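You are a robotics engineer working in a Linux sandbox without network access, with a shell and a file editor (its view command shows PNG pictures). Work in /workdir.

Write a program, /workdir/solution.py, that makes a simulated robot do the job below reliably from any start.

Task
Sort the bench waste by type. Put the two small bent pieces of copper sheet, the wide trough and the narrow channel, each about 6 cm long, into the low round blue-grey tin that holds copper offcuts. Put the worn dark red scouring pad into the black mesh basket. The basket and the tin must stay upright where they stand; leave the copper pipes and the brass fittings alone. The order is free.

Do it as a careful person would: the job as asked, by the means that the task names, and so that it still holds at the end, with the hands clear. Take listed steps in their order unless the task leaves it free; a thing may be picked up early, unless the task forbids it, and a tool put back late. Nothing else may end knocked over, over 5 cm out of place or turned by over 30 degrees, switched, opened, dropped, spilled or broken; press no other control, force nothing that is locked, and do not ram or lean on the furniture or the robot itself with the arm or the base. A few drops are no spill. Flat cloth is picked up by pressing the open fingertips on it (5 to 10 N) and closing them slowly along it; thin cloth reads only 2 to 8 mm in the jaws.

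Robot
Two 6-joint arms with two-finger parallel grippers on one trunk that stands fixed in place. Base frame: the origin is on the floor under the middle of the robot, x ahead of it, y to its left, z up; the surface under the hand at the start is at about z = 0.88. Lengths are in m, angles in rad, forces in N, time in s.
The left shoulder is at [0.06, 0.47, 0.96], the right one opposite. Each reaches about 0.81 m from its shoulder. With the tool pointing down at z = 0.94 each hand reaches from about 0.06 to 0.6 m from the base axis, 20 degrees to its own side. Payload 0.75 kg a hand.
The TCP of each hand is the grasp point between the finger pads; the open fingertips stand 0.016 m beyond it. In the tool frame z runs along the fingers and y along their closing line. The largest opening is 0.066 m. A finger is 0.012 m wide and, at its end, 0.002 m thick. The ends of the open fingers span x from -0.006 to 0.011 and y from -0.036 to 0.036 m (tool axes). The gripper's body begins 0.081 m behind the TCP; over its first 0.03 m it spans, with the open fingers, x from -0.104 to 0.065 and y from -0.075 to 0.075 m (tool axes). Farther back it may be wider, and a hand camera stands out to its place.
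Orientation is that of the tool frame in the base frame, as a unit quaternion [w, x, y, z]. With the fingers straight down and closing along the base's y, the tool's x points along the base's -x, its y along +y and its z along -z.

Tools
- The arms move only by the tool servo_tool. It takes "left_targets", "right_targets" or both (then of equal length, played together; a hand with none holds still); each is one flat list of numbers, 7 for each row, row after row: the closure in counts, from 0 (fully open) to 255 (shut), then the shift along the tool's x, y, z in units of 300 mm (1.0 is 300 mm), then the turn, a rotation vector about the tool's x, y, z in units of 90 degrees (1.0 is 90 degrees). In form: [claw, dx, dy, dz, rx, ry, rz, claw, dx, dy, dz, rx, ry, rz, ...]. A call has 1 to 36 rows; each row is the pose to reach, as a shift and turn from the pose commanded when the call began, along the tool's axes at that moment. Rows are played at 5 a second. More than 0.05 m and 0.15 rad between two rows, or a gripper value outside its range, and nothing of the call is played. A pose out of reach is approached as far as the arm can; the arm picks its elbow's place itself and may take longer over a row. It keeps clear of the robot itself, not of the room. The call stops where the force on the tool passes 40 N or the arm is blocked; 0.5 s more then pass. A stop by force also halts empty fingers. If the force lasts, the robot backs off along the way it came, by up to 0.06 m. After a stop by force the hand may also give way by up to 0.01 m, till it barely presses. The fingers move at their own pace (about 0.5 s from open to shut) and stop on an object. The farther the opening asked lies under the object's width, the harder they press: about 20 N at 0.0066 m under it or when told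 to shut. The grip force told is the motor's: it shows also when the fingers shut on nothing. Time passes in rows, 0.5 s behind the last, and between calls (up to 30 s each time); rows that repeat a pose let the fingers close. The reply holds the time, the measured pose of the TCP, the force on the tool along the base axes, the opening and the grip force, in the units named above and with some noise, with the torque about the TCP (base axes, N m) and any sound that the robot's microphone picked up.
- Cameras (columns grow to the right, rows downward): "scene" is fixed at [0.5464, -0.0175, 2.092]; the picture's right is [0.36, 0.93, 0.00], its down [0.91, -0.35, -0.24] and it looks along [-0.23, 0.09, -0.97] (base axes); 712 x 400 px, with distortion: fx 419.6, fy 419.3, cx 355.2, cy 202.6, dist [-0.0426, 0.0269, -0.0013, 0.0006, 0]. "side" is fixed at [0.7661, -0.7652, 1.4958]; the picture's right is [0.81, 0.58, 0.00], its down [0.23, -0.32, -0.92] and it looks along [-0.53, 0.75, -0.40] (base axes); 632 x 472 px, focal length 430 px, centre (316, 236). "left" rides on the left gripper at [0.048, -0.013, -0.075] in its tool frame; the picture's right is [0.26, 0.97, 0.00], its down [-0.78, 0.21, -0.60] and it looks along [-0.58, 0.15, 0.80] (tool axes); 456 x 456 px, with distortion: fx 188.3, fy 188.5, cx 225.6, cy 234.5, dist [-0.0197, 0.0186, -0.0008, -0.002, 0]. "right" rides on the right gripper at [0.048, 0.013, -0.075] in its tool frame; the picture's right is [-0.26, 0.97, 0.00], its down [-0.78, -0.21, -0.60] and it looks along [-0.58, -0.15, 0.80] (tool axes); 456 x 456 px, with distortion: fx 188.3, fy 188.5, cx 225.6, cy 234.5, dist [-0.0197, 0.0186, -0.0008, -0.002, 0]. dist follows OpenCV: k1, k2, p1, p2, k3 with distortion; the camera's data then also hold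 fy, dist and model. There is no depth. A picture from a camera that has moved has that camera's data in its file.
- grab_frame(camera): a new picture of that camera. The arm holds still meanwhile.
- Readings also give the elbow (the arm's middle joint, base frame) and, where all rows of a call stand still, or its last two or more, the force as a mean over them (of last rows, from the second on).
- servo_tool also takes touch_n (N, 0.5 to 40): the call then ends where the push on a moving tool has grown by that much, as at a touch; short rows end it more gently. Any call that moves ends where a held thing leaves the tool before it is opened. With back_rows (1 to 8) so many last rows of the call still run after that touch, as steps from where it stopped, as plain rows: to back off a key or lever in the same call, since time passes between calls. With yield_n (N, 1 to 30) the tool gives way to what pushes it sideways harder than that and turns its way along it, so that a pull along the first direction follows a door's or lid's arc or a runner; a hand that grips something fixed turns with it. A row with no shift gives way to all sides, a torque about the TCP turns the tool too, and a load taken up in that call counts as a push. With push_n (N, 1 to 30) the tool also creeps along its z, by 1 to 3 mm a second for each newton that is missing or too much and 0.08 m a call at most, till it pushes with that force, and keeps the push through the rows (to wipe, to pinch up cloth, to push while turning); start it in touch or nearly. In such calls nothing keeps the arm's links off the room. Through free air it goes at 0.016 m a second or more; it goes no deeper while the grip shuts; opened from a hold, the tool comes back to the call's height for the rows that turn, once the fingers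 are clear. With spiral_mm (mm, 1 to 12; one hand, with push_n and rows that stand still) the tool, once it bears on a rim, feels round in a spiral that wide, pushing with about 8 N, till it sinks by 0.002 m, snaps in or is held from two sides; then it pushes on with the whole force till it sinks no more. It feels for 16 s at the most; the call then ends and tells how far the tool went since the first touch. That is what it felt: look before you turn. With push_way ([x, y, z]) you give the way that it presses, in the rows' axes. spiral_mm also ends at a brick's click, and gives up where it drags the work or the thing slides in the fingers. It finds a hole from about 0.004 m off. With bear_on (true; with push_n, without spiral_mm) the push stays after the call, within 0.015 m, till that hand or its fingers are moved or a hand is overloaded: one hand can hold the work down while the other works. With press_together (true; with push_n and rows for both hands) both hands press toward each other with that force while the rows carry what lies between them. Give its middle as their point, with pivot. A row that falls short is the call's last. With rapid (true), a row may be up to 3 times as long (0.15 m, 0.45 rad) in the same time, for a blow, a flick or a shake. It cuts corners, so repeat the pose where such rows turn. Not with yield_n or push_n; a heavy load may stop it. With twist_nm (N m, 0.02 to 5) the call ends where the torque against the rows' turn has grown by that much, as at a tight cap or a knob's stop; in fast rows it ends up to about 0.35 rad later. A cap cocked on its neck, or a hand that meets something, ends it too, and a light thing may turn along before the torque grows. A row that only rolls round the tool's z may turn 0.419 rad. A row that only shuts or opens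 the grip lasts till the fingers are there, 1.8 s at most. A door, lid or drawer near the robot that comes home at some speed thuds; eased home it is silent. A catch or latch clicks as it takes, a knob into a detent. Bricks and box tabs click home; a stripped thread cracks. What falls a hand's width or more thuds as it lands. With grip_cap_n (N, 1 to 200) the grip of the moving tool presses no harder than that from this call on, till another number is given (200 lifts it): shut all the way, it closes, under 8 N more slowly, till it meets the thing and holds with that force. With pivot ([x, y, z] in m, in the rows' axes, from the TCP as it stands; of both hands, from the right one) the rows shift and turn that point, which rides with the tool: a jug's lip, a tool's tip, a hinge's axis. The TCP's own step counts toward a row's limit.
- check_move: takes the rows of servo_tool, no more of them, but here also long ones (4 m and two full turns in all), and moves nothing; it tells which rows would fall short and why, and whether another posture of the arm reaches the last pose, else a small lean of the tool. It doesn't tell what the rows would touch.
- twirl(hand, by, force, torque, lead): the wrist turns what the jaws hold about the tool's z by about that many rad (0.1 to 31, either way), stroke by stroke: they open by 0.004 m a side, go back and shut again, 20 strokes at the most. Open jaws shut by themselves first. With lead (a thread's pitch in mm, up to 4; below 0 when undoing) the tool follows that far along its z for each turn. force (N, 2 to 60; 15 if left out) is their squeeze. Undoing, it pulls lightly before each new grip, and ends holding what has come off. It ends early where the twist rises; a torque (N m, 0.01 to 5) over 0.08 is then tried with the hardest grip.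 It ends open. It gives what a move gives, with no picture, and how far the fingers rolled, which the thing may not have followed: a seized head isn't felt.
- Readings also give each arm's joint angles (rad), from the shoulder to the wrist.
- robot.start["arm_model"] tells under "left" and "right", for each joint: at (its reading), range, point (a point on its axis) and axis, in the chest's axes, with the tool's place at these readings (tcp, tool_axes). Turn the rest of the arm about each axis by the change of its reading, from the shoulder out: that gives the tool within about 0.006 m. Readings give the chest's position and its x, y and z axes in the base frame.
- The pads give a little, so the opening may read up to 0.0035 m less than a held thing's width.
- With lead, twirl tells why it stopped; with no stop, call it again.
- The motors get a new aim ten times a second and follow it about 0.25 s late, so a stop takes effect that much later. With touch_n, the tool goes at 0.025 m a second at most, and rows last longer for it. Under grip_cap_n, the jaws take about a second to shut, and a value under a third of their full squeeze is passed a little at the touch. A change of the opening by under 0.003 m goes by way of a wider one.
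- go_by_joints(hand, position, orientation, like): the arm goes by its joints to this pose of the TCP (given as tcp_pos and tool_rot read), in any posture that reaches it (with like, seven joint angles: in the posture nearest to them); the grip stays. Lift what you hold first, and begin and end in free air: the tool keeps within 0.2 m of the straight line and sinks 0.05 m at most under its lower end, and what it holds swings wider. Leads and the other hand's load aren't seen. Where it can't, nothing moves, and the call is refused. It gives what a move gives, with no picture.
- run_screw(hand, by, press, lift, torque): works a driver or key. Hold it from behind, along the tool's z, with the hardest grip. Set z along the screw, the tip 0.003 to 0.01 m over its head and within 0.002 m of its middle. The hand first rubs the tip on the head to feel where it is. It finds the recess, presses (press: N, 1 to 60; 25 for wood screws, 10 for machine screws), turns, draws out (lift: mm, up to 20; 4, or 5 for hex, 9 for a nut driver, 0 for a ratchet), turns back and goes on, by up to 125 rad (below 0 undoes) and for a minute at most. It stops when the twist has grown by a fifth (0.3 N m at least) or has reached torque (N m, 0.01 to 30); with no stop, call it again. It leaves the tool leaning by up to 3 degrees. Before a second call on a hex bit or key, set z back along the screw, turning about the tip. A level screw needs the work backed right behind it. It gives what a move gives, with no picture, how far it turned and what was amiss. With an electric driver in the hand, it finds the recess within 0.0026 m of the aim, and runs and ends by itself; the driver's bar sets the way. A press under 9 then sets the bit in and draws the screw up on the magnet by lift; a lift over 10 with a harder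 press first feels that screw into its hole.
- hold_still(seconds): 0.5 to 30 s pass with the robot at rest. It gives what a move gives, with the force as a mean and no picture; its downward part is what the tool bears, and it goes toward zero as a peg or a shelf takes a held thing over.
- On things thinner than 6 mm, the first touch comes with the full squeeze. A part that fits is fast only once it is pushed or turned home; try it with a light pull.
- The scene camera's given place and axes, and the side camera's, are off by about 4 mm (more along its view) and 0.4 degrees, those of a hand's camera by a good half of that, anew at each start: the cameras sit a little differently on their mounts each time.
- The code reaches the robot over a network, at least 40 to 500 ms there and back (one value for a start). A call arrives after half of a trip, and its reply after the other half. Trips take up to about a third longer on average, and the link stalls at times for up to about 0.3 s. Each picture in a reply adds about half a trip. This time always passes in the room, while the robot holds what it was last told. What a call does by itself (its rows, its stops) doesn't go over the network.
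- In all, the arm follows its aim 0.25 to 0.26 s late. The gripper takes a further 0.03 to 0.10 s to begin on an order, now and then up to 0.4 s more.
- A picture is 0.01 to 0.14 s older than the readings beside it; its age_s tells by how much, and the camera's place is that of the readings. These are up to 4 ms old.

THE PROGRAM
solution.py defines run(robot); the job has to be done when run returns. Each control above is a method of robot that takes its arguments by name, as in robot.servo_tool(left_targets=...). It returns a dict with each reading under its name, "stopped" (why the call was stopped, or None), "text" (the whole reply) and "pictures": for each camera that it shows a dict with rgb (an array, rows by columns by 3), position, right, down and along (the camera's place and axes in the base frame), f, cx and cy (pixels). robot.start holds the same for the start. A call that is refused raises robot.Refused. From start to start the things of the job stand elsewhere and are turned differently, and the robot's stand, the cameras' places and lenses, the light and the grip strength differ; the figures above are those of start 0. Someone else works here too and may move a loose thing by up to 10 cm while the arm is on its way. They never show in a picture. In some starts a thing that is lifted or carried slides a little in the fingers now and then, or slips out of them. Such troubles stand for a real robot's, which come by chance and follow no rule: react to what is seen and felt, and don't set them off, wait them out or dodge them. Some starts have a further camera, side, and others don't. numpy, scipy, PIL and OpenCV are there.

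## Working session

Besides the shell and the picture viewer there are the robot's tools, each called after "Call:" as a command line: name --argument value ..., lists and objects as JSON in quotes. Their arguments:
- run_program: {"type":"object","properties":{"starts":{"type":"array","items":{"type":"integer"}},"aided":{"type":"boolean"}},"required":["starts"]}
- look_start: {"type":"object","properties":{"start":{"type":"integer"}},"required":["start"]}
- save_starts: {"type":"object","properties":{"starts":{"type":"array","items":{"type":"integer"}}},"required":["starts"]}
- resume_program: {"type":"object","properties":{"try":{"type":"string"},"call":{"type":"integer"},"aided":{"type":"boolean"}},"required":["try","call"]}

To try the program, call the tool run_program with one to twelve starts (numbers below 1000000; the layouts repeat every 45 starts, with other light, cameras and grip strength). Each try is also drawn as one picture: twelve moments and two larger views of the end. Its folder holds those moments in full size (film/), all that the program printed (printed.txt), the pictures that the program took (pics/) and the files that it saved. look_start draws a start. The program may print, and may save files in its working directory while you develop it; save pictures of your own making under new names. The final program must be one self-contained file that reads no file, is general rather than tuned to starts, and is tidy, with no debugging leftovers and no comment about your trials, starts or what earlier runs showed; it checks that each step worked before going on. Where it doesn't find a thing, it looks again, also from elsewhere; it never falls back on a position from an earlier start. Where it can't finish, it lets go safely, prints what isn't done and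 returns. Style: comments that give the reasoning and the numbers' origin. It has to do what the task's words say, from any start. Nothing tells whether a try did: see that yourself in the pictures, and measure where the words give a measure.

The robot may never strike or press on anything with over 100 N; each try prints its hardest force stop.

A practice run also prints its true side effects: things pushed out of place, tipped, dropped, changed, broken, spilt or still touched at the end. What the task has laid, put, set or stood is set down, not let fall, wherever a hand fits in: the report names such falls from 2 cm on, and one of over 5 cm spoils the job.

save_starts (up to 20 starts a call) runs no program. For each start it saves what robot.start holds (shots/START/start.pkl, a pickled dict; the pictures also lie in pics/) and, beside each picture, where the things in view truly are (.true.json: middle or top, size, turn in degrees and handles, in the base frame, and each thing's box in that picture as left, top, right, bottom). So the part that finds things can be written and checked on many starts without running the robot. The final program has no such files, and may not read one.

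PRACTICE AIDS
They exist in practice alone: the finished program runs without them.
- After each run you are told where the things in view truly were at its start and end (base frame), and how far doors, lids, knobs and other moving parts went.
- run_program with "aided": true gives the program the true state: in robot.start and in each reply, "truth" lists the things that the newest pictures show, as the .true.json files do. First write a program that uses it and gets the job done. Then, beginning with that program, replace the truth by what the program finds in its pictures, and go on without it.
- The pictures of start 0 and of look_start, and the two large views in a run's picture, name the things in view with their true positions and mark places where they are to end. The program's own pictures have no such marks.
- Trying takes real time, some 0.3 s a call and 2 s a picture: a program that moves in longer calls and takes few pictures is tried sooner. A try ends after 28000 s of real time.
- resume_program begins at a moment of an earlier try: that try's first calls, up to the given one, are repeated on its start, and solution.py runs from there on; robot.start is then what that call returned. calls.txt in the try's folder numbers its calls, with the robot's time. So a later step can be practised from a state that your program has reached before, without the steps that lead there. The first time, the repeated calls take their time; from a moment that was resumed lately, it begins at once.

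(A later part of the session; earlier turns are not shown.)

```bash
cd /workdir/dev/src; cat g_job.py z_debug.py
```

```text
# --------------------------------------------------------------------------------- the job

SURE, LIKELY = 0.62, 0.35  # from overhead the things score 0.7 to 0.9, pipes and tools under 0.55
HOVER, LOW_HOVER = 0.085, 0.035
ROUNDS = 30  # three things, each with a slide and a grip, five times over


class Job:
    def __init__(self, robot):
        self.robot = robot
        self.arms = {hand: Arm(robot, hand) for hand in SHOULDERS}
        self.room = None
        self.pieces_in_tin = 0
        self.piece_lifted = False  # since the last survey
        self.pad_in_basket = False
        self.other_copper = 0.0  # overhead map of pipes and the like, once the pieces are known
        self.ruled_out = []      # places where a closer look found nothing of the job
        self.tried = []          # postures in which a hand has come down
        self.misses = 0          # grips since a thing was last delivered
        self.turns = dict.fromkeys(SIZES, 0)

    def picture(self, camera):
        return self.robot.grab_frame(camera=camera)["pictures"][camera]

    def watch_basket(self):
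        """The basket is the one thing the arms could knock over, and someone may move it."""
        moved = False
        for _ in range(5):
            basket, _ = find_basket(self.picture("scene"), self.room.basket)
            if apart(basket, self.room.basket) < 0.012:
                break
            self.room.basket, moved = basket, True
            self.robot.hold_still(seconds=1.0)  # it may still be on its way
        if moved:
            raise Setback("the basket has been moved")

    def travel(self, arm, goal, opening=None, load=None):
        """Goes by a clear route, with a look at the basket before each stretch that passes it."""
        gap = max(arm.gap, opening or 0)
        route = plan_route(self.room, arm.hand, arm.q, goal, gap, load)
        path = np.array(subdivide(arm.hand, [arm.q, *route], 0.025 if load == "pad" else 0.035))
        near = apart(np.array(links(arm.hand, path)[:3]), self.room.basket).min(0) < 0.3
        stretches = 1 + len(path) // 14 if near.any() else 1
        for part in np.array_split(np.arange(len(path)), stretches):
            if near[part].any() and len(path) > 4:
                self.watch_basket()
            arm.go(list(path[part]), step=0.04, opening=opening)

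    def park(self, arm):
        if effort(arm.q, parked(arm.hand)) > 0.1:
            arm.lift_to(BENCH + 0.07)
            self.travel(arm, parked(arm.hand), opening=0.03)

    def pictures(self):
        """The overhead picture, then others for as long as something is missing."""
        yield self.picture("scene")
        if "side" in self.robot.start["pictures"]:
            yield self.picture("side")
        for hand, arm in self.arms.items():
            for outward in (-0.4, -0.9):  # parked, the hands are above everything
                arm.go([parked(hand, outward)])
                picture = arm.look()
                arm.go([parked(hand)])
                yield picture

    def survey(self):
        """Finds basket and tin, and the things that still lie on the bench."""
        room = None
        for picture in self.pictures():
            room = room or Room(picture, self.tried)
            if room.basket is None:
                basket, score = find_basket(picture)
                room.basket = basket if score > 0.35 else None
            if room.tin is None:
                tin, score = find_tin(picture)
                room.tin = tin if score > 0.55 else None
            if room.basket is None or room.tin is None:
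                continue
            if self.piece_lifted and room.tin_differs(self.room):
                self.pieces_in_tin += 1
            self.piece_lifted = False
            if self.spot(room, picture):
                break
        if room.basket is None or room.tin is None:
            raise Setback("the basket or the tin cannot be found")
        self.room = room

    def spot(self, room, picture):
        """Adds the things in this picture to the room; tells whether all are accounted for."""
        overhead = picture is room.picture
        view = whole_bench(picture, BENCH + 0.006)
        in_basket = apart(view.points, room.basket) < BASKET_FOOT
        self.pad_in_basket |= bool((view.red * in_basket).sum() * view.step ** 2 > 0.0015)
        reach = np.min([apart(view.points, shoulder) for shoulder in SHOULDERS.values()], 0)
        allowed = (view.seen & ~in_basket & (apart(view.points, room.tin) > TIN_RADIUS + 0.005)
                   & (room.at(room.inland, view.points) > 0) & (reach < 0.8))
        for place in self.ruled_out:
            allowed &= apart(view.points, place) > 0.03
        if overhead:  # so a piece that has slipped shows even among the pipes
            view.copper *= 1 - self.other_copper
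            view.foreign *= 1 - self.other_copper
        pieces = view.pieces(allowed, view.foreign)
        mapped = np.any(self.other_copper)
        if overhead and not mapped and pieces[1].score > SURE:
            aside = np.all([piece.beyond(view.points) > 0.01 for piece in pieces], 0)
            self.other_copper = np.float32(view.blur(view.copper, 0.002) > 0.12) * aside

        complete = True
        for names, found, missing in ((["pad"], view.pads(allowed), 1 - self.pad_in_basket),
                                      (PIECES, pieces, 2 - self.pieces_in_tin)):
            known = [thing for thing in room.things if thing.name in names]
            for thing in found:
                new = overhead or all(apart(thing.centre, other.centre) > 0.06 for other in known)
                needed = (LIKELY if overhead and len(known) < missing else SURE)
                if new and len(known) < len(names) and thing.score > needed:
                    known.append(thing)
                    # The other cameras look aslant, so what they find counts as unconfirmed,
                    # whereas copper that was not on the map can only be a piece.
                    trust = 1.0 if mapped and thing.name in PIECES else thing.score
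                    room.things.append(replace(thing, score=trust if overhead else LIKELY))
            complete &= len(known) >= missing
        return complete

    def sight(self, picture, thing):
        """The thing as the hand's camera has it, which is what counts for the fingers."""
        pad = thing.name == "pad"
        view = View(picture, thing.centre + SIZES[thing.name][2] / 2 * UP, 0.16, 0.0015)
        # Seen aslant a pipe can pass for a piece, so one that has moved far is sought from above.
        allowed = ((apart(view.points, thing.centre) < (0.12 if pad else 0.04)) & view.seen
                   & (apart(view.points, self.room.tin) > TIN_RADIUS))
        for match in view.pads(allowed) if pad else view.pieces(allowed, view.copper)[:1]:
            # From close by the pieces score over 0.7 and a coil of pipe up to 0.6.
            if match.score > (0.45 if thing.score > SURE or pad else 0.66):
                return replace(match, score=max(match.score, thing.score))
        if thing.score < SURE:
            self.ruled_out.append(thing.centre)
        raise Setback(f"no {thing.name} where it was seen")

    def close_look(self, picture, arm, thing, touch):
        """From just above, the view is so flat that it tells left from right best."""
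        if thing.name == "pad":
            behind_outer_finger = arm.tip + arm.tool @ [0.05, touch.side * FULL_GAP / 2, 0]
            seen = near_corner(picture, thing, behind_outer_finger)
        else:
            seen = self.sight(picture, thing)
        shift, across = seen.centre - thing.centre, arm.tool[:, 1] * [1, 1, 0]
        if np.linalg.norm(shift) > MOVED:
            return seen
        return replace(thing, centre=thing.centre + (shift + (shift @ across) * across) / 2)

    def come_down(self, thing, touch, replan):
        """Closes in on a thing by sight, planning anew at each look, and lands the fingertips."""
        arm, surveyed, low = self.arms[touch.hand], thing, False
        for _ in range(6):
            self.travel(arm, raised(arm.hand, touch.q, LOW_HOVER) if low
                        else overlooking(arm.hand, touch.q, HOVER), opening=max(touch.gap, 0.045))
            picture = arm.look()
            earlier = touch
            try:
                seen = (self.close_look(picture, arm, thing, touch) if low
                        else self.sight(picture, thing))
                touch = replan(self.room.as_seen(surveyed, seen), seen, touch.q)
                if np.isinf(touch.cost):
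                    raise Setback(f"the {thing.name} lies out of reach")
            except Setback:
                self.tried.append(earlier.q)
                raise
            thing, error = seen, apart(seen.centre, thing.centre)
            settled = effort(touch.q, earlier.q) < 0.2 and error < MOVED
            # A fingertip cannot miss the pad's top, so sliding it needs no close look.
            if settled and (low or (thing.name == "pad" and touch.way is not None)):
                break
            low = settled
        else:
            raise Setback(f"the {thing.name} cannot be made out")
        self.tried.append(touch.q)
        self.land(arm, touch, 0.028)
        if thing.name in PIECES and touch.way is None:
            # A stretched arm sags up to 0.01 m more than it reads. If the bench is met early, the
            # camera was that much lower, and the piece is nearer than it seemed.
            tip = tip_at(arm.hand, touch.q)
            sightline = np.asarray(picture["position"]) - thing.centre
            shift = sightline * (arm.tip[2] - tip[2]) / sightline[2]
            corrected = posture(arm.hand, tip + shift, tool_pose(arm.hand, touch.q)[1])
            if np.hypot(*shift[:2]) > 0.006 and np.isfinite(corrected).all():
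                touch = replace(touch, q=corrected)
                self.land(arm, touch, 0.02)
        return arm, thing, touch

    @staticmethod
    def land(arm, touch, height):
        """The bench is known to 5 mm and the arm arrives within 7 mm; the rest is felt."""
        arm.go([raised(arm.hand, touch.q, height), raised(arm.hand, touch.q, 0.013)],
               step=0.012, opening=touch.gap)
        arm.land(tip_at(arm.hand, touch.q)[2] - 0.012)

    def slide(self, thing, touch):
        arm, thing, touch = self.come_down(
            thing, touch, lambda room, seen, near: plan_slide(room, seen, [touch.hand], near))
        arm.follow(list(touch.way[1:] + arm.q - touch.q), step=0.006, press=2)

    def grip_piece(self, arm):
        """Shuts the jaws on a piece that lies between the fingertips.

        Held by its two edges, the trough rolls out of the jaws. Lifted a little, one finger
        passes over its flat side and the upturned side is pinched, which holds. Upside down it
        has no such side, so every third try does without.
        """
        arm.jaws(0.0, rows=4)
        for _ in range(2):
            if arm.gap > 0.02 and self.misses % 3:
                arm.jaws(arm.gap + 0.008)
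                arm.ease_up(0.002)
                arm.jaws(0.0, rows=4)

    def holds(self, arm):
        """The pad's edge and the trough's side can read under 1 mm; then the camera tells."""
        return arm.gap > 0.004 or in_hand(arm.look(), arm.tip, arm.tool)[0]

    def carry(self, thing, touch):
        arm, thing, touch = self.come_down(thing, touch, plan_grip)
        pad = thing.name == "pad"
        self.misses += 1
        if pad:
            arm.bunch(touch.side)
        else:
            self.grip_piece(arm)
        for attempt in range(4):
            try:
                arm.lift_to(BENCH + (0.11 if pad else 0.075))
                # Bunched, the pad reads 4 to 8 mm. With less it hangs by its edge alone, which
                # is risked only on every third try.
                loose = pad and attempt == 0 and arm.gap < 0.0035 and self.misses % 3
                if loose or not self.holds(arm):
                    break
                if pad:
                    self.put_in_basket(arm)
                else:
                    self.piece_lifted = True
                    self.put_in_tin(arm, np.arcsin(-tool_pose(arm.hand, touch.q)[1][2, 0]))
                self.misses = 0
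                return
            except Setback as setback:
                print(f"Carrying the {thing.name}: {setback}.")
        # In case something is in the jaws after all, they open only back down at the bench.
        self.travel(arm, raised(arm.hand, touch.q, 0.11 if pad else HOVER), load=thing.name)
        arm.go([raised(arm.hand, touch.q, 0.022 if pad else 0.013)], step=0.015)
        arm.jaws(touch.gap, rows=2)
        raise Setback(f"the {thing.name} was not delivered")

    def over_tin(self, arm):
        """Brings the hand upright over the tin; gives the hand's picture and the tool's axes."""
        room, hand = self.room, arm.hand
        for _ in range(4):
            tools = tool_axes(bearing(hand, room.tin) + np.radians(np.arange(-150, 151, 30)), 0.0)
            # 0.015 m past the middle, the fingers hide less of the rim from the camera.
            tips = room.tin + (TIN_TOP - BENCH + 0.045) * UP - 0.015 * tools[..., 0]
            q = posture(hand, tips, tools)
            cost = room.strain(hand, q, 0.02) + 0.1 * np.nan_to_num(effort(q, arm.q))
            if cost.min() > 1.5:
                raise Setback("the tin is out of reach")
            self.travel(arm, q[np.argmin(cost)], load="piece")
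            picture = arm.look()
            tin, score = tin_below(picture, room.tin, arm.tip)
            if score < 0.45:
                break
            room.tin, error = tin, apart(tin, room.tin)
            if error < MOVED:
                return picture, tools[np.argmin(cost)]
        raise Setback("the tin is not where it was")

    def put_in_tin(self, arm, tilt):
        """Only upright do the fingers fit in; a piece gripped with a tilt now slopes that much."""
        picture, tool = self.over_tin(arm)
        held, aside = in_hand(picture, arm.tip, arm.tool)
        pinched = arm.gap < 0.004
        if pinched and not held:
            raise Setback("it has slipped out")
        # Pinched by its side, the trough reaches 0.01 m under the fingertips, and to one side.
        hang = SIZES["trough"][0] / 2 * abs(np.sin(tilt)) + (0.01 if pinched else 0.002)
        goal = self.room.tin - pinched * np.clip(0.9 * aside, -0.012, 0.012) * tool[:, 1]
        # A sloping piece settles toward its upper end, which is not to come to rest on the rim.
        goal -= 0.01 * np.sin(tilt) * tool[:, 0]
        goal[2] = OFFCUT_TOP + 0.003 + hang
        # From 0.015 m above that it feels its way, since the other piece may lie there.
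        heights = np.append(np.arange(arm.tip[2] - goal[2] - 0.005, 0.02, -0.012), 0.015)
        try:
            arm.go(list(posture(arm.hand, goal + heights[:, None] * UP, tool)), step=0.012)
            arm.land(goal[2])
        except Stopped:
            if arm.tip[2] > TIN_TOP + hang:
                raise
        arm.jaws(arm.gap + 0.012, rows=2)
        arm.go(list(posture(arm.hand, arm.tip + np.array([[0.02], [0.04], [0.07]]) * UP, arm.tool)),
               step=0.015)

    def put_in_basket(self, arm):
        descent = plan_descent(self.room, arm.hand)
        self.travel(arm, descent[0], load="pad")
        self.watch_basket()
        try:
            arm.go(list(descent[1:]), step=0.02)
            arm.jaws(0.025, rows=2)
        finally:
            arm.go(list(descent[np.argmin(effort(descent, arm.q))::-1]), step=0.03)

    def advance(self):
        """Moves the first thing that can be moved; tells whether there was one.

        After four turns a thing lets the others go first.
        """
        for thing in sorted(self.room.things, key=lambda thing: self.turns[thing.name] // 4):
            self.turns[thing.name] += 1
            self.room.focus(thing)
            grip = plan_grip(self.room, thing)
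            if grip.cost > 0.3:
                slide = plan_slide(self.room, thing, list(SHOULDERS))
                if slide.cost < grip.cost:
                    self.slide(thing, slide)
                    return True
            if np.isfinite(grip.cost):
                self.carry(thing, grip)
                return True
            if thing.score < SURE:  # a doubtful find must not end the search for the real thing
                self.ruled_out.append(thing.centre)
                return True
        return False

    def work(self):
        # The open fingers may start astride the basket's rim, so they first go straight up.
        for arm in self.arms.values():
            arm.go([posture(arm.hand, arm.tip + 0.045 * UP, arm.tool), parked(arm.hand)])
        for rounds_left in range(ROUNDS, -1, -1):
            try:
                for arm in self.arms.values():
                    self.park(arm)
                self.survey()
                if not rounds_left or not self.advance():
                    return
            except Setback as setback:
                print(f"Looking again: {setback}.")

    def report(self):
        lying = [thing.name for thing in self.room.things] if self.room else []
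        undone = [f"the {name} still lies on the bench" for name in lying]
        if not self.pad_in_basket and "pad" not in lying:
            undone.append("the pad is seen neither in the basket nor on the bench")
        if self.pieces_in_tin + sum(name in PIECES for name in lying) < len(PIECES):
            undone.append("a copper piece is seen neither in the tin nor on the bench")
        print("Not done: " + "; ".join(undone) + "." if undone else "All sorted.")


def run(robot):
    job = Job(robot)
    try:
        job.work()
    except Setback as setback:
        print(f"Giving up: {setback}.")
    job.report()


# ---- DEV ONLY
import time as _time, builtins as _b, functools as _ft, traceback as _tb
_log = open('log.txt', 'w')
_T = {'t': 0, 'n': 0, 'truth': {}}
def _say(*a): _b.print('%5.1f' % _T['t'], *a, file=_log, flush=True)
def print(*a): _say('PRINT', *a); _b.print(*a)
np.set_printoptions(precision=3, suppress=True, linewidth=200)
def _short(x):
    if isinstance(x, Thing): return '%s(%.4f %.4f a%.0f s%.2f)' % (x.name, x.centre[0], x.centre[1], np.degrees(x.angle), x.score)
    if isinstance(x, Touch):
        if x.q is None or np.isnan(x.q).any() or np.isinf(x.cost): return 'Touch(none)'
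        e, w, t, f, R = links(x.hand, x.q)
        return 'Touch(%s c%.2f tilt%.0f hd%.0f d%.3f gap%.3f q%s%s)' % (x.hand, x.cost, np.degrees(np.arccos(-R[2, 2])), np.degrees(np.arctan2(R[1,1],R[0,1]))-90, np.linalg.norm(w - SHOULDERS[x.hand]), x.gap, x.q.round(2), '' if x.way is None else ' by %s' % (tool_pose(x.hand, x.way[-1])[0] - t)[:2])
    if isinstance(x, (list, tuple)): return '[' + ', '.join(_short(i) for i in x) + ']'
    if isinstance(x, np.ndarray): return str(x.round(4)) if x.size <= 6 else 'arr%s' % (x.shape,)
    if isinstance(x, (float, np.floating)): return '%.3f' % x
    return str(x)[:40]
def _wrap(f, name):
    @_ft.wraps(f)
    def g(*a, **k):
        t = _time.process_time(); r = f(*a, **k); t = _time.process_time() - t
        _say('  ' + name, _short(r), '%.1fs' % t if t > 1 else ''); return r
    return g
for _n in ['find_basket', 'find_tin', 'near_corner', 'in_hand', 'tin_below', 'plan_grip', 'plan_slide', 'plan_descent']:
    globals()[_n] = _wrap(globals()[_n], _n)
Room.tin_differs = _wrap(Room.tin_differs, 'tin_differs'); View.pads = _wrap(View.pads, 'pads'); View.pieces = _wrap(View.pieces, 'pieces')
_pr = plan_route
def plan_route(*a):
    r = _pr(*a)
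    if len(r) > 1: _say('  route', _short(r))
    return r
def _enter(cls, n):
    f = getattr(cls, n)
    def g(*a, **k): _say('==', n, *[_short(x) for x in a[1:] if isinstance(x, (Thing, Touch))]); return f(*a, **k)
    setattr(cls, n, g)
for _n in ['survey', 'slide', 'carry', 'put_in_tin', 'put_in_basket']: _enter(Job, _n)
_follow = Arm.follow
def _f(s, knots, **k):
    _T['quiet'] = True
    try: _follow(s, knots, **k)
    finally:
        _T['quiet'] = False
        p, R = tool_pose(s.hand, np.array(knots[-1])); o = _T['o']
        _say(s.hand[0], 'go', s.tip, 'err', ((s.tip - p - R @ TIP) * 1000).round(), 'dq', ((s.q - knots[-1]) * 1000).round(), 'F', np.round(o[s.hand + '_ft_force']), 'g', s.gap, 'press' if k.get('press') else '')
Arm.follow = _f
_land = Arm.land
def _l(s, low):
    _T['quiet'] = True; _T['zs'] = [round(s.tip[2] * 1000, 1)]
    try: _land(s, low)
    finally: _T['quiet'] = False; _say(s.hand[0], 'land', s.tip, 'low %.3f' % low, *_T['zs'], 'F', np.round(_T['o'][s.hand + '_ft_force']))
Arm.land = _l
_eu = Arm.ease_up
def _e(s, h):
    _T['quiet'] = True; _T['zs'] = [round(s.tip[2] * 1000, 1)]
    try: _eu(s, h)
    finally: _T['quiet'] = False; _say(s.hand[0], 'ease', *_T['zs'])
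Arm.ease_up = _e
class _Spy:
    def __init__(s, r): s.r = r; s.start = r.start; s.Refused = r.Refused
    def hold_still(s, **k):
        o = s.r.hold_still(**k); _T['t'] = o['time_s']; _T['n'] += 1; return o
    def grab_frame(s, camera):
        o = s.r.grab_frame(camera=camera); _T['n'] += 1
        tr = ['%s %s' % (t['name'].split()[-1], t['centre']) for t in o.get('truth', []) if t['name'].split()[-1] in ('trough', 'channel', 'pad', 'tin', 'basket')]
        _say('  pic', camera, 'call', _T['n'], *tr); return o
    def servo_tool(s, **k):
        try: o = s.r.servo_tool(**k)
        except s.Refused as e: _say('REFUSED', e); raise
        _T['t'] = o['time_s']; _T['o'] = o; _T['n'] += 1; h = 'left' if 'left_targets' in k else 'right'
        tip = np.array(o[h + '_tcp_pos']) + Rotation.from_quat(np.roll(o[h + '_tool_rot'], -1)).as_matrix() @ TIP
        _T.setdefault('zs', []).append(round(tip[2] * 1000, 1))
        if not _T.get('quiet'): _say(h[0], 'jaws', tip, 'F', np.round(o[h + '_ft_force']), 'g', o[h + '_finger_gap'], o[h + '_grip_force'])
        if o['stopped']: _say('STOP call', _T['n'], o['stopped'])
        for l in o['text'].split('\n'):
            if 'reach' in l or 'sound' in l or 'hear' in l: _say('TEXT', l[:200])
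        return o
_run = run
def run(robot):
    t = _time.time()
    try: _run(_Spy(robot))
    except Exception: _say(_tb.format_exc()); raise
    _say('real %.0f cpu %.0f' % (_time.time() - t, _time.process_time()))
```

```bash
cd /workdir/dev; cat src/b_vision.py; cat cg.py at.py lg.sh
```

```text
# ---------------------------------------------------------------------------------- seeing

def project(picture, points):
    """Pixel columns and rows of points; -1 for those far outside the field of view."""
    ray = points - np.asarray(picture["position"])
    depth = np.maximum(ray @ picture["along"], 1e-6)
    x, y = ray @ picture["right"] / depth, ray @ picture["down"] / depth
    k1, k2, p1, p2, k3 = picture.get("dist", np.zeros(5))
    r2 = np.minimum(x * x + y * y, 3.0)  # beyond 60 degrees the lens model is void
    gain = 1 + k1 * r2 + k2 * r2 ** 2 + k3 * r2 ** 3
    u = x * gain + 2 * p1 * x * y + p2 * (r2 + 2 * x * x)
    v = y * gain + 2 * p2 * x * y + p1 * (r2 + 2 * y * y)
    column = np.where(r2 < 3.0, picture["f"] * u + picture["cx"], -1)
    row = np.where(r2 < 3.0, picture.get("fy", picture["f"]) * v + picture["cy"], -1)
    return column.astype(np.float32), row.astype(np.float32)


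def tints(rgb):
    """Warmth (log red/blue), redness (log red/green) and brightness.

    Ratios hardly change with the light; the 8 counts added calm the grain in dark places.
    """
    log = np.log(rgb.astype(np.float32) + 8)
    return log[..., 0] - log[..., 2], log[..., 0] - log[..., 1], rgb.max(-1).astype(np.float32)


def colour_cast(rgb):
    """The warmth and redness of grey in this picture; casts range from -0.15 to 0.3.

    The robot is dark grey and fills most of any picture's darkest fifth. Its shadows catch the
    bench's blue, though, so they only hint at a warm cast; then all that is as grey is taken.
    """
    warmth, redness, light = tints(rgb[::3, ::3])
    darkest = light <= np.percentile(light, 20)
    cast = np.maximum([np.median(warmth[darkest]), np.median(redness[darkest])], 0)
    for _ in range(2):
        grey = (abs(warmth - cast[0]) < 0.2) & (abs(redness - cast[1]) < 0.13) & (light < 125)
        if grey.any():
            cast = np.maximum([np.median(warmth[grey]), np.median(redness[grey])], -0.15)
    return cast


class View:
    """A picture redrawn to scale on a plane, with maps (0 to 1) of what each cell looks like.

    With the colour cast taken out, the blue bench has a warmth of -0.2 (in a sheen) to -0.7,
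    grey has 0 and copper 0.2 to 0.45. Copper's redness is under 0.35, the pad's over 0.6.
    """

    def __init__(self, picture, middle, half, step, axes=np.eye(3)):
        self.step = step
        u, v = self.cells(half)
        self.points = middle + u[..., None] * axes[:, 0] + v[..., None] * axes[:, 1]
        image = np.ascontiguousarray(picture["rgb"])
        column, row = project(picture, self.points)
        self.seen = ((column >= 0) & (column <= image.shape[1] - 1)
                     & (row >= 0) & (row <= image.shape[0] - 1))
        warmth, redness, self.light = tints(cv2.remap(image, column, row, cv2.INTER_LINEAR))
        # Overexposed, copper loses its red at 255 and turns cream, while a sheen stays white.
        burnt = ramp(self.light, 240, 252) * ramp(warmth, 0.0, 0.04) * self.seen
        cast = colour_cast(image)
        warmth, redness = warmth - cast[0], redness - cast[1]

        # The sheen varies over the bench, so each cell is compared with the blue around it.
        blue = self.seen & (warmth < -0.15)
        weight = self.blur(blue, 0.04) + 0.01
        bench_warmth = (self.blur(warmth * blue, 0.04) - 0.004) / weight
        shade = self.light * weight / (self.blur(self.light * blue, 0.04) + 1.5)
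        self.foreign = np.where(self.seen, np.maximum(ramp(1 - warmth / bench_warmth, 0.25, 0.7),
                                                      1 - ramp(shade, 0.25, 0.4)), 1.0)
        self.red = ramp(redness, 0.35, 0.55) * self.seen
        self.warm = (ramp(warmth, 0.0, 0.14) * ramp(redness, 0.02, 0.1) * ramp(self.light, 25, 45)
                     * self.seen)
        self.copper = (np.maximum(self.warm * ramp(shade, 0.45, 0.75), burnt)
                       * (1 - ramp(redness, 0.42, 0.55)))
        self.dark = (self.foreign * (1 - ramp(warmth, 0.1, 0.2)) * (1 - ramp(shade, 0.7, 0.9))
                     * self.seen)

    def bench_top(self):
        """1 within the outline of the largest blue patch, whatever lies on it, else 0."""
        _, labels, stats, _ = cv2.connectedComponentsWithStats(np.uint8(self.foreign < 0.3))
        top = np.zeros(labels.shape, np.uint8)
        if len(stats) > 1:
            largest = np.uint8(labels == 1 + np.argmax(stats[1:, cv2.CC_STAT_AREA]))
            cv2.fillConvexPoly(top, cv2.convexHull(cv2.findNonZero(largest)), 1)
        return top

    def cells(self, half):
        rows, columns = np.ceil(np.broadcast_to(half, 2) / self.step)
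        return np.mgrid[-rows:rows + 1, -columns:columns + 1] * self.step

    def blur(self, values, sigma):
        return cv2.GaussianBlur(values.astype(np.float32), (0, 0), sigma / self.step)

    @staticmethod
    def mean(values, stencil):
        """The mean of the values under the stencil, for every place of the stencil."""
        padded = np.pad(values.astype(np.float32), len(stencil) // 2, "edge")
        return cv2.matchTemplate(padded, np.float32(stencil / stencil.sum()), cv2.TM_CCORR)

    def fit(self, inside, outside, depth, a, b):
        """How well a shape is filled with `inside` while a 1 cm band round it lacks `outside`.

        depth is the distance beyond its outline; a and b tell its four sides apart. The worst
        side counts extra, so that the end of a handle or a plate's corner does not pass.
        """
        band = (depth > 0.002) & (depth < 0.012)
        sides = [self.mean(outside, band & side) for side in (a > abs(b), -a > abs(b),
                                                              b > abs(a), -b > abs(a))]
        filled = self.mean(inside, ramp(-depth, -self.step / 2, self.step / 2))
        return filled - 0.6 * np.mean(sides, 0) - 0.4 * np.max(sides, 0)

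    def discs(self, inside, outside, radius):
        u, v = self.cells(radius + 0.012)
        return self.fit(inside, outside, np.hypot(u, v) - radius, u, v)

    def rectangles(self, inside, outside, name, angles):
        """For every cell, the best score of that thing's outline and the angle it has then."""
        length, width = SIZES[name][:2]
        u, v = self.cells(np.hypot(length, width) / 2 + 0.017)
        scores = []
        for angle in angles:
            a, b = u * np.cos(angle) + v * np.sin(angle), v * np.cos(angle) - u * np.sin(angle)
            depth = np.maximum(abs(a) - length / 2, abs(b) - width / 2)
            scores.append(self.fit(inside, outside, depth, a / length, b / width))
        return np.max(scores, 0), angles[np.argmax(scores, 0)]

    def peak(self, score, allowed=True):
        """The best cell; the blur finds the middle of a flat top."""
        smooth = np.where(allowed, self.blur(score, 0.002), -np.inf)
        return np.unravel_index(np.argmax(smooth), smooth.shape)

    def on_bench(self, cell):
        return np.append(self.points[cell][:2], BENCH)

    def pieces(self, allowed, outside):
        """The two best matches of a copper piece, the better one first."""
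        inside = np.minimum(self.foreign * self.seen, 2 * self.blur(self.copper, 0.003))
        angles = np.radians(np.arange(0, 180, 10 if self.step > 0.002 else 5))
        fits = {name: self.rectangles(inside, outside, name, angles) for name in PIECES}
        things = []
        for _ in PIECES:
            matches = []
            for name, (score, angle) in fits.items():
                cell = self.peak(score, allowed)
                matches.append(Thing(name, self.on_bench(cell), angle[cell], score[cell]))
            things.append(max(matches, key=lambda thing: thing.score))
            allowed = allowed & (things[-1].beyond(self.points) > 0.008)
        return things

    def pads(self, allowed):
        """The red patch most like the pad in size and squareness, in a list of one or none."""
        things = []
        for outline in cv2.findContours(np.uint8(self.blur(self.red, 0.002) > 0.6),
                                        cv2.RETR_EXTERNAL, cv2.CHAIN_APPROX_SIMPLE)[0]:
            box = cv2.boxPoints(cv2.minAreaRect(outline))[:, ::-1]  # as rows and columns
            cell = tuple(np.clip(np.rint(box.mean(0)).astype(int), 0, np.array(allowed.shape) - 1))
            short, long = sorted(np.diff(box[:3], axis=0) * self.step, key=np.linalg.norm)
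            size = np.linalg.norm([long, short], axis=1) + self.step
            if allowed[cell] and size[1] > 0.03:
                filled = cv2.contourArea(outline) * self.step ** 2 / size.prod()
                score = filled * (1 - 0.6 * abs(np.log(size / SIZES["pad"][:2])).sum())
                angle = np.arctan2(long[1], long[0])
                things.append(Thing("pad", self.on_bench(cell), angle, score))
        return sorted(things, key=lambda thing: thing.score)[-1:]


def whole_bench(picture, height):
    """All that the two arms can reach, in cells about as fine as the overhead camera's pixels."""
    return View(picture, np.array([0.48, 0.05, height]), (0.36, 0.7), 0.0025)


def find_basket(picture, last=None):
    """The mesh is hard to see, but its floor is a dark disc and its rim a thin dark ring.

    Either alone can be faint; together they score over 0.45, and anything else under 0.25.
    Given its last place, the basket is taken to be there still unless another fits clearly better.
    """
    foot, rim = [whole_bench(picture, height) if last is None
                 else View(picture, np.append(last[:2], height), 0.27, 0.0025)
                 for height in (BENCH + 0.017, BASKET_TOP)]
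    disc = foot.discs(np.maximum(foot.dark, foot.red), foot.foreign, BASKET_FOOT + 0.003)
    lines = ramp(cv2.morphologyEx(np.log(rim.light + 8), cv2.MORPH_BLACKHAT, np.ones((7, 7))),
                 0.07, 0.3)
    off = abs(np.hypot(*rim.cells(BASKET_RIM + 0.016)) - BASKET_RIM)
    ring = rim.mean(lines, off < 0.003) - rim.mean(lines, abs(off - 0.011) < 0.003)
    score = (disc + cv2.dilate(ring, np.ones((3, 3)))) / 2
    if last is None:
        cell = foot.peak(score)
    else:
        cell = foot.peak(score, apart(foot.points, last) < 0.125)
        if score[cell] < max(score[apart(foot.points, last) < 0.012].max() + 0.08, 0.25):
            return last, score[cell]
    return foot.on_bench(cell), score[cell]


def find_tin(picture):
    """From afar the tin is a grey disc with some copper in it."""
    view = whole_bench(picture, TIN_TOP)
    offcuts = view.mean(view.copper, np.hypot(*view.cells(TIN_RADIUS)) < 0.8 * TIN_RADIUS)
    foreign = view.foreign * view.bench_top()  # it may stand at the very edge
    score = view.discs(foreign * (1 - view.red) * view.seen, foreign, TIN_RADIUS)
    score -= 0.3 * (1 - ramp(offcuts, 0.0, 0.05))
    cell = view.peak(score)
    return view.on_bench(cell), score[cell]


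def tin_below(picture, tin, tip):
    """From the hand over it, the tin is a grey disc with a dark inner wall on the blue bench.

    The fingers fill the picture below their tips; that part and all copper are left out.
    """
    view = View(picture, tin + (TIN_TOP - BENCH) * UP, 0.16, 0.0015)
    clear = ((project(picture, view.points)[1] < project(picture, tip)[1])
             * view.seen * (1 - view.copper))
    depth = np.hypot(*view.cells(TIN_RADIUS + 0.01)) - TIN_RADIUS

    def share(values, stencil):
        return view.mean(values * clear, stencil) / np.maximum(view.mean(clear, stencil), 0.4)

    score = (share(view.dark, abs(depth + 0.006) < 0.003) + share(view.foreign, depth < 0)
             + share(2 - view.dark - view.foreign, abs(depth - 0.006) < 0.004)) / 2 - 1
    # The tin scores over 0.65, bare bench under 0.35, but other things nearby up to 0.78.
    score -= 0.35 * ramp(apart(view.points, tin), MOVED, MOVED + 0.005)
    cell = view.peak(score)
    return view.on_bench(cell), score[cell]


def near_corner(picture, pad, near):
    """The pad, shifted so that its corner by that point lies just where the picture has it.

    From low down its far parts are too foreshortened to fit the whole outline.
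    """
    inward = level(pad.angle + np.array([0, np.pi / 2]))
    inward *= np.sign(inward @ (pad.centre - near))[:, None]
    corner = pad.centre - np.array(SIZES["pad"][:2]) / 2 @ inward
    view = View(picture, corner, 0.06, 0.001)
    cells = (view.points[view.blur(view.red, 0.001) > 0.4] - corner) @ inward.T
    cells = cells[cells.max(1) < 0.035]
    if len(cells) < 300:  # a quarter of what the corner fills
        raise Setback("the pad's corner is not where it was")
    return replace(pad, centre=pad.centre + (np.percentile(cells, 2, axis=0) - 0.001) @ inward)


def in_hand(picture, tip, tool):
    """Whether copper or red shows at the fingertips, and how far to their side its middle is."""
    view = View(picture, tip, 0.03, 0.001, tool)
    x, y = view.cells(0.03)
    across = view.warm * (abs(x - 0.004) < 0.008)
    # The fingers hide half of this disc; a held thing fills 0.13 of it or more.
    filled = np.maximum(view.warm, view.red)[np.hypot(x - 0.006, y) < 0.016].mean()
    return filled > 0.1, (across * y).sum() / (across.sum() + 1)


# channel grips: pose of the piece, grip posture, gap, outcome
import sys,glob,re,numpy as np
for pre in sys.argv[1:]:
  for d in sorted(glob.glob('/workdir/runs/%s*'%pre)):
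    st=None;ch=None
    for l in open(d+'/log.txt'):
        m=re.search(r'pic (\w+) call (\d+).*channel \[([^\]]*)\]',l)
        if m: ch=m[3];call=m[2]
        if '== carry channel' in l: st={'t':l.split()[0],'g':[]}
        if st is None: continue
        m=re.search(r'pieces \[\w+\(\S+ \S+ a(\d+)',l)
        if m: st['a']=m[1];st['ch']=ch;st['call']=call
        m=re.search(r'plan_grip Touch\(right \S+ tilt(\d+) hd(\S+)',l)
        if m: st['tilt'],st['hd']=m[1],m[2]
        m=re.search(r'land \[([^\]]*)\]',l)
        if m and 'land' not in st: st['land']=m[1]
        m=re.search(r'jaws \[([^\]]*)\] F (\[[^\]]*\]) g (\S+) (\S+)',l)
        if m and 'out' not in st: st['g'].append(m[3]+'/'+m[4]); st['F']=m[2]
        if 'out' not in st and 'left the tool' in l: st['out']='LOST'
        if 'out' not in st and 'put_in_tin' in l: st['out']='ok'
        if '== survey' in l:
            if 'land' in st: print(d[-3:],st['t'],'call',st['call'],'['+st['ch']+']','a',st['a'],'tilt',st['tilt'],'hd',st['hd'],'land',st['land'],*st['g'][:3],st.get('out','none'))
            st=None
# at.py cols size run:call ...  -> montage of whole pictures
import sys,glob;sys.path.insert(0,'/workdir/dev')
import cv2
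from sel import files;from mont import mont
ims=[];L=[];S=int(sys.argv[2])
for a in sys.argv[3:]:
    r,ns=a.split(':');F=files('/workdir/runs/'+r.replace('s','_start'))
    for n in ns.split(','):
        im=cv2.imread(F[int(n)]);ims.append(cv2.resize(im,(S,S*im.shape[0]//im.shape[1]),interpolation=cv2.INTER_AREA));L.append(r+':'+n)
mont(ims,'/workdir/view/a.png',int(sys.argv[1]),1,L)
#!/bin/sh
# lg.sh RUNDIR [from] [to]
awk -v a=${2:-0} -v b=${3:-9999} '$1+0>=a && $1+0<=b' /workdir/runs/$1/log.txt | grep -v -e route -e 'pads \[\]' -e find_basket -e '== survey' -e find_tin -e 'pic scene' -e ' go \[[^]]* 1\.[12]' | sed 's/ tin \[[^]]*\]//; s/ basket \[[^]]*\]//; s/ dq \[[^]]*\]//; s/ q\[[^]]*\]//; s/; the commanded.*//; s/ pad \[[^]]*\]//; s/  */ /g' | cut -c1-140
```

```bash
cd /workdir/dev; python3 cg.py 048 039 038 034 033 2>&1 | tail -130
```

```text
164 113.0 call 68 [0.533, -0.074, 0.884] a 65 tilt 30 hd 65 land  0.534 -0.067  0.883 0.0152/29.3 ok
192 129.8 call 86 [0.513, -0.135, 0.884] a 5 tilt 12 hd 5 land  0.511 -0.135  0.881 0.0146/26.2 LOST
192 162.7 call 115 [0.567, -0.198, 0.884] a 10 tilt 12 hd 10 land  0.564 -0.202  0.882 0.015/28.7 ok
230 225.7 call 126 [0.52, -0.12, 0.884] a 105 tilt 30 hd -255 land  0.519 -0.111  0.886 0.0144/30.8 ok
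232 120.1 call 71 [0.556, -0.131, 0.884] a 90 tilt 37 hd 90 land  0.552 -0.109  0.893 0.0133/29.3 LOST
232 163.4 call 98 [0.566, -0.128, 0.884] a 90 tilt 37 hd 75 land  0.573 -0.11   0.892 0.0141/27.2 LOST
232 206.9 call 125 [0.568, -0.129, 0.884] a 75 tilt 25 hd -105 land  0.568 -0.127  0.888 0.0137/28.1 LOST
232 252.6 call 149 [0.569, -0.128, 0.884] a 70 tilt 37 hd 65 land  0.576 -0.114  0.891 0.0132/27.0 LOST
232 295.4 call 176 [0.571, -0.128, 0.884] a 65 tilt 22 hd 60 land  0.574 -0.122  0.887 0.0145/26.7 LOST
232 332.6 call 198 [0.575, -0.129, 0.884] a 60 tilt 37 hd 50 land  0.587 -0.119  0.888 0.0133/27.7 LOST
232 374.3 call 224 [0.577, -0.13, 0.884] a 55 tilt 25 hd -125 land  0.582 -0.13   0.886 0.0139/26.9 LOST
232 446.8 call 262 [0.561, -0.156, 0.884] a 75 tilt 37 hd 70 land  0.567 -0.139  0.892 0.0135/29.0 LOST
232 487.5 call 288 [0.563, -0.156, 0.884] a 70 tilt 22 hd 60 land  0.567 -0.147  0.887 0.0134/27.8 0.0539/0.0 none
232 522.2 call 308 [0.567, -0.157, 0.884] a 60 tilt 25 hd -120 land  0.57  -0.154  0.887 0.0137/28.4 LOST
232 558.7 call 330 [0.575, -0.159, 0.884] a 50 tilt 37 hd 40 land  0.583 -0.156  0.887 0.0133/28.3 LOST
232 593.4 call 350 [0.578, -0.16, 0.884] a 40 tilt 22 hd 35 land  0.583 -0.16   0.884 0.0146/27.6 LOST
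232 631.1 call 372 [0.581, -0.162, 0.884] a 35 tilt 30 hd 25 land  0.59  -0.163  0.884 0.0143/25.7 LOST
232 669.3 call 395 [0.583, -0.165, 0.884] a 20 tilt 22 hd 10 land  0.585 -0.171  0.883 0.0144/27.0 LOST
232 711.4 call 422 [0.585, -0.171, 0.884] a 10 tilt 25 hd -170 land  0.588 -0.174  0.882 0.0137/28.7 LOST
232 756.7 call 446 [0.585, -0.167, 0.884] a 15 tilt 35 hd -165 land  0.588 -0.172  0.882 0.0143/27.8 LOST
232 802.4 call 468 [0.588, -0.17, 0.884] a 25 tilt 37 hd 5 land  0.595 -0.178  0.883 0.0139/29.1 LOST
232 840.0 call 490 [0.589, -0.174, 0.884] a 5 tilt 30 hd -5 land  0.592 -0.181  0.882 0.0144/26.7 ok
232 923.1 call 536 [0.544, -0.135, 0.887] a 80 tilt 22 hd 80 land  0.545 -0.127  0.888 0.0152/29.4 ok
250 206.3 call 123 [0.522, -0.041, 0.884] a 175 tilt 35 hd -175 land  0.534 -0.04   0.884 0.0148/28.9 ok
254 103.7 call 71 [0.542, -0.03, 0.884] a 65 tilt 30 hd 75 land  0.53  -0.059  0.882 0.0002/17.2 0.0542/0.1 none
254 138.0 call 93 [0.546, -0.012, 0.884] a 60 tilt 37 hd 50 land  0.542 -0.002  0.884 0.0149/21.3 ok
255 152.6 call 91 [0.55, -0.202, 0.884] a 30 tilt 12 hd 30 land  0.553 -0.211  0.88  0.0147/30.9 LOST
255 227.2 call 138 [0.518, -0.162, 0.884] a 5 tilt 12 hd -5 land  0.523 -0.169  0.882 0.0153/33.2 ok
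t91 239.5 call 143 [0.501, -0.104, 0.884] a 115 tilt 30 hd -255 land  0.494 -0.106  0.878 0.0149/32.8 ok
t96 82.4 call 47 [0.572, -0.155, 0.884] a 110 tilt 37 hd 85 land  0.567 -0.146  0.885 0.0147/20.1 LOST
t96 165.3 call 104 [0.575, -0.156, 0.884] a 85 tilt 44 hd 75 land  0.573 -0.141  0.886 0.0152/18.2 LOST
t96 202.4 call 128 [0.572, -0.154, 0.884] a 75 tilt 22 hd 75 land  0.572 -0.152  0.882 0.0151/20.2 ok
t97 70.9 call 40 [0.556, -0.131, 0.884] a 90 tilt 37 hd -270 land  0.55  -0.115  0.893 0.0138/32.3 LOST
t97 108.9 call 67 [0.548, -0.13, 0.884] a 100 tilt 25 hd -90 land  0.548 -0.122  0.889 0.0142/31.5 LOST
t97 140.7 call 88 [0.552, -0.13, 0.884] a 85 tilt 37 hd 75 land  0.554 -0.113  0.892 0.0137/33.3 LOST
t97 177.7 call 115 [0.553, -0.13, 0.884] a 75 tilt 22 hd 65 land  0.556 -0.123  0.888 0.0142/31.8 LOST
t97 252.4 call 169 [0.56, -0.131, 0.884] a 65 tilt 25 hd -120 land  0.562 -0.124  0.887 0.0139/31.5 LOST
t97 285.3 call 191 [0.587, -0.145, 0.884] a 45 tilt 37 hd 45 land  0.594 -0.14   0.887 0.0127/30.1 LOST
t97 320.8 call 217 [0.59, -0.147, 0.884] a 45 tilt 30 hd 35 land  0.59  -0.146  0.885 0.0134/31.9 LOST
t97 356.5 call 243 [0.593, -0.148, 0.884] a 35 tilt 22 hd 30 land  0.589 -0.146  0.884 0.0145/31.4 ok
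100 153.7 call 76 [0.509, -0.052, 0.884] a 85 tilt 30 hd 85 land  0.51  -0.044  0.884 0.0148/32.8 ok
t56 101.7 call 66 [0.569, -0.082, 0.884] a 10 tilt 37 hd 20 land  0.576 -0.072  0.887 0.0145/26.8 ok
t90 132.0 call 81 [0.572, -0.168, 0.884] a 0 tilt 22 hd 0 land  0.573 -0.172  0.881 0.0147/29.9 ok
t91 211.8 call 111 [0.463, -0.109, 0.884] a 125 tilt 22 hd -235 land  0.461 -0.111  0.877 0.0153/33.1 ok
t93 225.1 call 127 [0.482, -0.146, 0.884] a 110 tilt 0 hd -70 land  0.485 -0.15   0.879 0.0153/28.4 ok
t95 118.8 call 72 [0.52, -0.12, 0.884] a 105 tilt 30 hd -265 land  0.525 -0.11   0.886 0.0149/23.8 ok
t96 64.8 call 41 [0.552, -0.231, 0.884] a 140 tilt 12 hd -40 land  0.555 -0.24   0.881 0.0153/19.8 ok
t97 72.5 call 40 [0.556, -0.131, 0.884] a 90 tilt 37 hd -270 land  0.55  -0.113  0.893 0.0147/30.9 ok
t97 136.0 call 114 [0.547, -0.127, 0.884] a 90 tilt 25 hd -95 land  0.548 -0.118  0.889 0.0144/31.9 LOST
t97 191.6 call 173 [0.58, -0.13, 0.884] a 60 tilt 30 hd 60 land  0.584 -0.119  0.888 0.0132/32.6 LOST
t97 463.6 call 464 [0.586, -0.133, 0.884] a 55 tilt 37 hd 50 land  0.594 -0.124  0.888 0.0135/32.4 LOST
t97 764.6 call 837 [0.59, -0.135, 0.884] a 45 tilt 25 hd -135 land  0.596 -0.133  0.885 0.0144/31.5 LOST
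t97 826.0 call 896 [0.595, -0.138, 0.884] a 40 tilt 30 hd 35 land  0.6   -0.134  0.885 0.0132/32.5 LOST
t97 898.7 call 963 [0.597, -0.141, 0.884] a 20 tilt 35 hd -160 land  0.601 -0.146  0.882 0.0127/31.9 LOST
t97 1089.1 call 1164 [0.599, -0.141, 0.884] a 25 tilt 30 hd 15 land  0.599 -0.14   0.883 0.0143/31.9 ok
t98 142.3 call 80 [0.483, -0.085, 0.884] a 55 tilt 12 hd 55 land  0.483 -0.085  0.881 0.0151/33.2 ok
t99 150.3 call 87 [0.54, -0.139, 0.884] a 170 tilt 22 hd -10 land  0.552 -0.141  0.882 0.0152/23.9 ok
103 176.5 call 99 [0.577, -0.087, 0.884] a 160 tilt 50 hd -10 land  0.596 -0.089  0.887 0.0149/33.1 ok
105 162.1 call 85 [0.468, -0.139, 0.884] a 105 tilt 0 hd -70 land  0.466 -0.137  0.881 0.0153/30.0 ok
107 213.1 call 109 [0.483, -0.148, 0.884] a 85 tilt 0 hd -95 land  0.482 -0.149  0.879 0.0151/33.5 ok
108 231.9 call 120 [0.472, -0.139, 0.884] a 130 tilt 0 hd -50 land  0.472 -0.138  0.88  0.0151/32.7 ok
109 112.1 call 74 [0.658, -0.195, 0.884] a 20 tilt 37 hd 20 land  0.673 -0.189  0.888 0.0149/30.0 ok
113 141.6 call 65 [0.535, -0.127, 0.884] a 70 tilt 22 hd 70 land  0.537 -0.117  0.883 0.0145/32.4 ok
118 127.0 call 58 [0.413, -0.044, 0.884] a 150 tilt 22 hd -20 land  0.408 -0.042  0.88  0.0148/29.2 ok
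120 178.5 call 94 [0.55, -0.202, 0.884] a 30 tilt 12 hd 30 land  0.552 -0.204  0.88  0.0147/22.6 ok
121 174.9 call 94 [0.565, -0.177, 0.884] a 20 tilt 22 hd 20 land  0.571 -0.178  0.881 0.0149/29.7 ok
122 160.9 call 88 [0.484, -0.132, 0.884] a 100 tilt 30 hd -255 land  0.499 -0.12   0.882 0.0/16.7 0.0508/0.0 none
122 195.4 call 111 [0.429, -0.15, 0.884] a 135 tilt 0 hd -225 land  0.432 -0.146  0.879 0.0153/23.5 ok
123 183.7 call 97 [0.486, -0.014, 0.884] a 60 tilt 37 hd 60 land  0.501 -0.009  0.889 0.0152/29.5 ok
123 222.2 call 122 [0.461, -0.067, 0.884] a 135 tilt 37 hd -245 land  0.464 -0.049  0.894 0.0138/33.1 ok
t92 196.9 call 113 [0.467, -0.111, 0.884] a 135 tilt 12 hd -40 land  0.461 -0.109  0.881 0.0143/22.5 ok
t92 303.8 call 168 [0.327, 0.048, 0.884] a 145 tilt 44 hd -230 land 0.322 0.057 0.894 0.0155/21.7 ok
t66 186.1 call 117 [0.466, -0.127, 0.884] a 0 tilt 12 hd 0 land  0.475 -0.123  0.883 0.0148/19.3 ok
t67 221.6 call 120 [0.444, -0.019, 0.884] a 170 tilt 30 hd -0 land  0.451 -0.018  0.883 0.0147/29.4 ok
t68 306.6 call 194 [0.539, -0.131, 0.884] a 70 tilt 22 hd 70 land  0.546 -0.12   0.883 0.0145/27.9 ok
t69 187.3 call 110 [0.449, -0.091, 0.884] a 125 tilt 22 hd -235 land  0.448 -0.091  0.88  0.0144/28.5 ok
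t70 173.7 call 102 [0.522, -0.041, 0.884] a 175 tilt 44 hd -5 land  0.53  -0.04   0.887 0.0147/30.3 ok
t72 109.9 call 73 [0.467, -0.19, 0.884] a 165 tilt 0 hd -195 land  0.467 -0.191  0.879 0.0151/33.3 ok
t73 137.6 call 78 [0.399, -0.044, 0.884] a 165 tilt 12 hd -20 land  0.395 -0.04   0.881 0.0151/30.0 ok
t74 113.3 call 65 [0.533, -0.074, 0.884] a 65 tilt 30 hd 65 land  0.539 -0.059  0.883 0.0151/23.4 ok
t75 112.1 call 75 [0.55, -0.202, 0.884] a 30 tilt 12 hd 30 land  0.549 -0.207  0.88  0.0147/28.6 LOST
t75 145.8 call 99 [0.55, -0.2, 0.884] a 30 tilt 22 hd 30 land  0.549 -0.207  0.879 0.0138/33.8 LOST
t75 178.5 call 121 [0.55, -0.205, 0.884] a 35 tilt 30 hd 35 land  0.546 -0.209  0.878 0.0138/32.3 LOST
t75 210.6 call 145 [0.55, -0.205, 0.884] a 35 tilt 12 hd -165 land  0.557 -0.212  0.88  0.0135/33.1 LOST
t75 256.8 call 173 [0.552, -0.2, 0.884] a 15 tilt 22 hd 5 land  0.56  -0.209  0.882 0.0145/30.8 ok
t76 167.4 call 111 [0.565, -0.177, 0.884] a 20 tilt 22 hd 20 land  0.57  -0.178  0.881 0.0153/28.1 LOST
t76 214.9 call 139 [0.551, -0.232, 0.884] a 15 tilt 22 hd 25 land  0.551 -0.233  0.881 0.015/28.2 ok
t78 206.7 call 109 [0.539, -0.076, 0.884] a 45 tilt 30 hd 45 land  0.547 -0.074  0.887 0.0148/32.8 ok
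t94 180.3 call 99 [0.528, 0.009, 0.884] a 5 tilt 44 hd 15 land 0.531 0.001 0.881 0.015/28.9 ok
t52 120.9 call 74 [0.556, -0.131, 0.884] a 90 tilt 37 hd 90 land  0.557 -0.115  0.893 0.014/32.1 ok
t53 112.5 call 75 [0.471, -0.183, 0.884] a 35 tilt 0 hd 35 land  0.474 -0.187  0.88  0.0148/33.0 ok
t55 115.7 call 74 [0.509, -0.052, 0.884] a 85 tilt 30 hd 85 land  0.508 -0.048  0.884 0.0151/22.5 ok
t55 149.2 call 101 [0.326, -0.105, 0.884] a 150 tilt 0 hd -30 land  0.33  -0.103  0.883 0.0152/21.6 ok
t56 126.5 call 77 [0.517, -0.044, 0.884] a 30 tilt 30 hd 40 land  0.519 -0.03   0.885 0.0148/28.5 ok
t57 133.8 call 92 [0.46, -0.145, 0.884] a 5 tilt 0 hd 5 land  0.459 -0.142  0.883 0.0141/31.5 LOST
t57 169.5 call 114 [0.461, -0.138, 0.884] a 10 tilt 0 hd -170 land  0.459 -0.141  0.882 0.0152/32.9 ok
t59 214.8 call 126 [0.398, -0.053, 0.884] a 145 tilt 12 hd -30 land  0.406 -0.06   0.882 0.0153/29.9 ok
t60 171.7 call 109 [0.546, -0.162, 0.884] a 85 tilt 22 hd 75 land  0.549 -0.155  0.882 0.0149/29.9 ok
t61 146.6 call 76 [0.548, -0.091, 0.884] a 25 tilt 30 hd 25 land  0.559 -0.088  0.884 0.0147/30.2 ok
t62 265.0 call 142 [0.483, -0.148, 0.884] a 85 tilt 0 hd -95 land  0.487 -0.151  0.879 0.0148/30.0 ok
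t63 142.6 call 91 [0.474, -0.142, 0.884] a 130 tilt 0 hd -50 land  0.482 -0.143  0.881 0.0151/32.9 ok
t64 124.1 call 75 [0.658, -0.195, 0.884] a 15 tilt 44 hd 20 land  0.672 -0.189  0.888 0.015/30.2 ok
t65 130.3 call 75 [0.526, -0.165, 0.884] a 160 tilt 22 hd -20 land  0.531 -0.164  0.882 0.0152/30.5 ok
```

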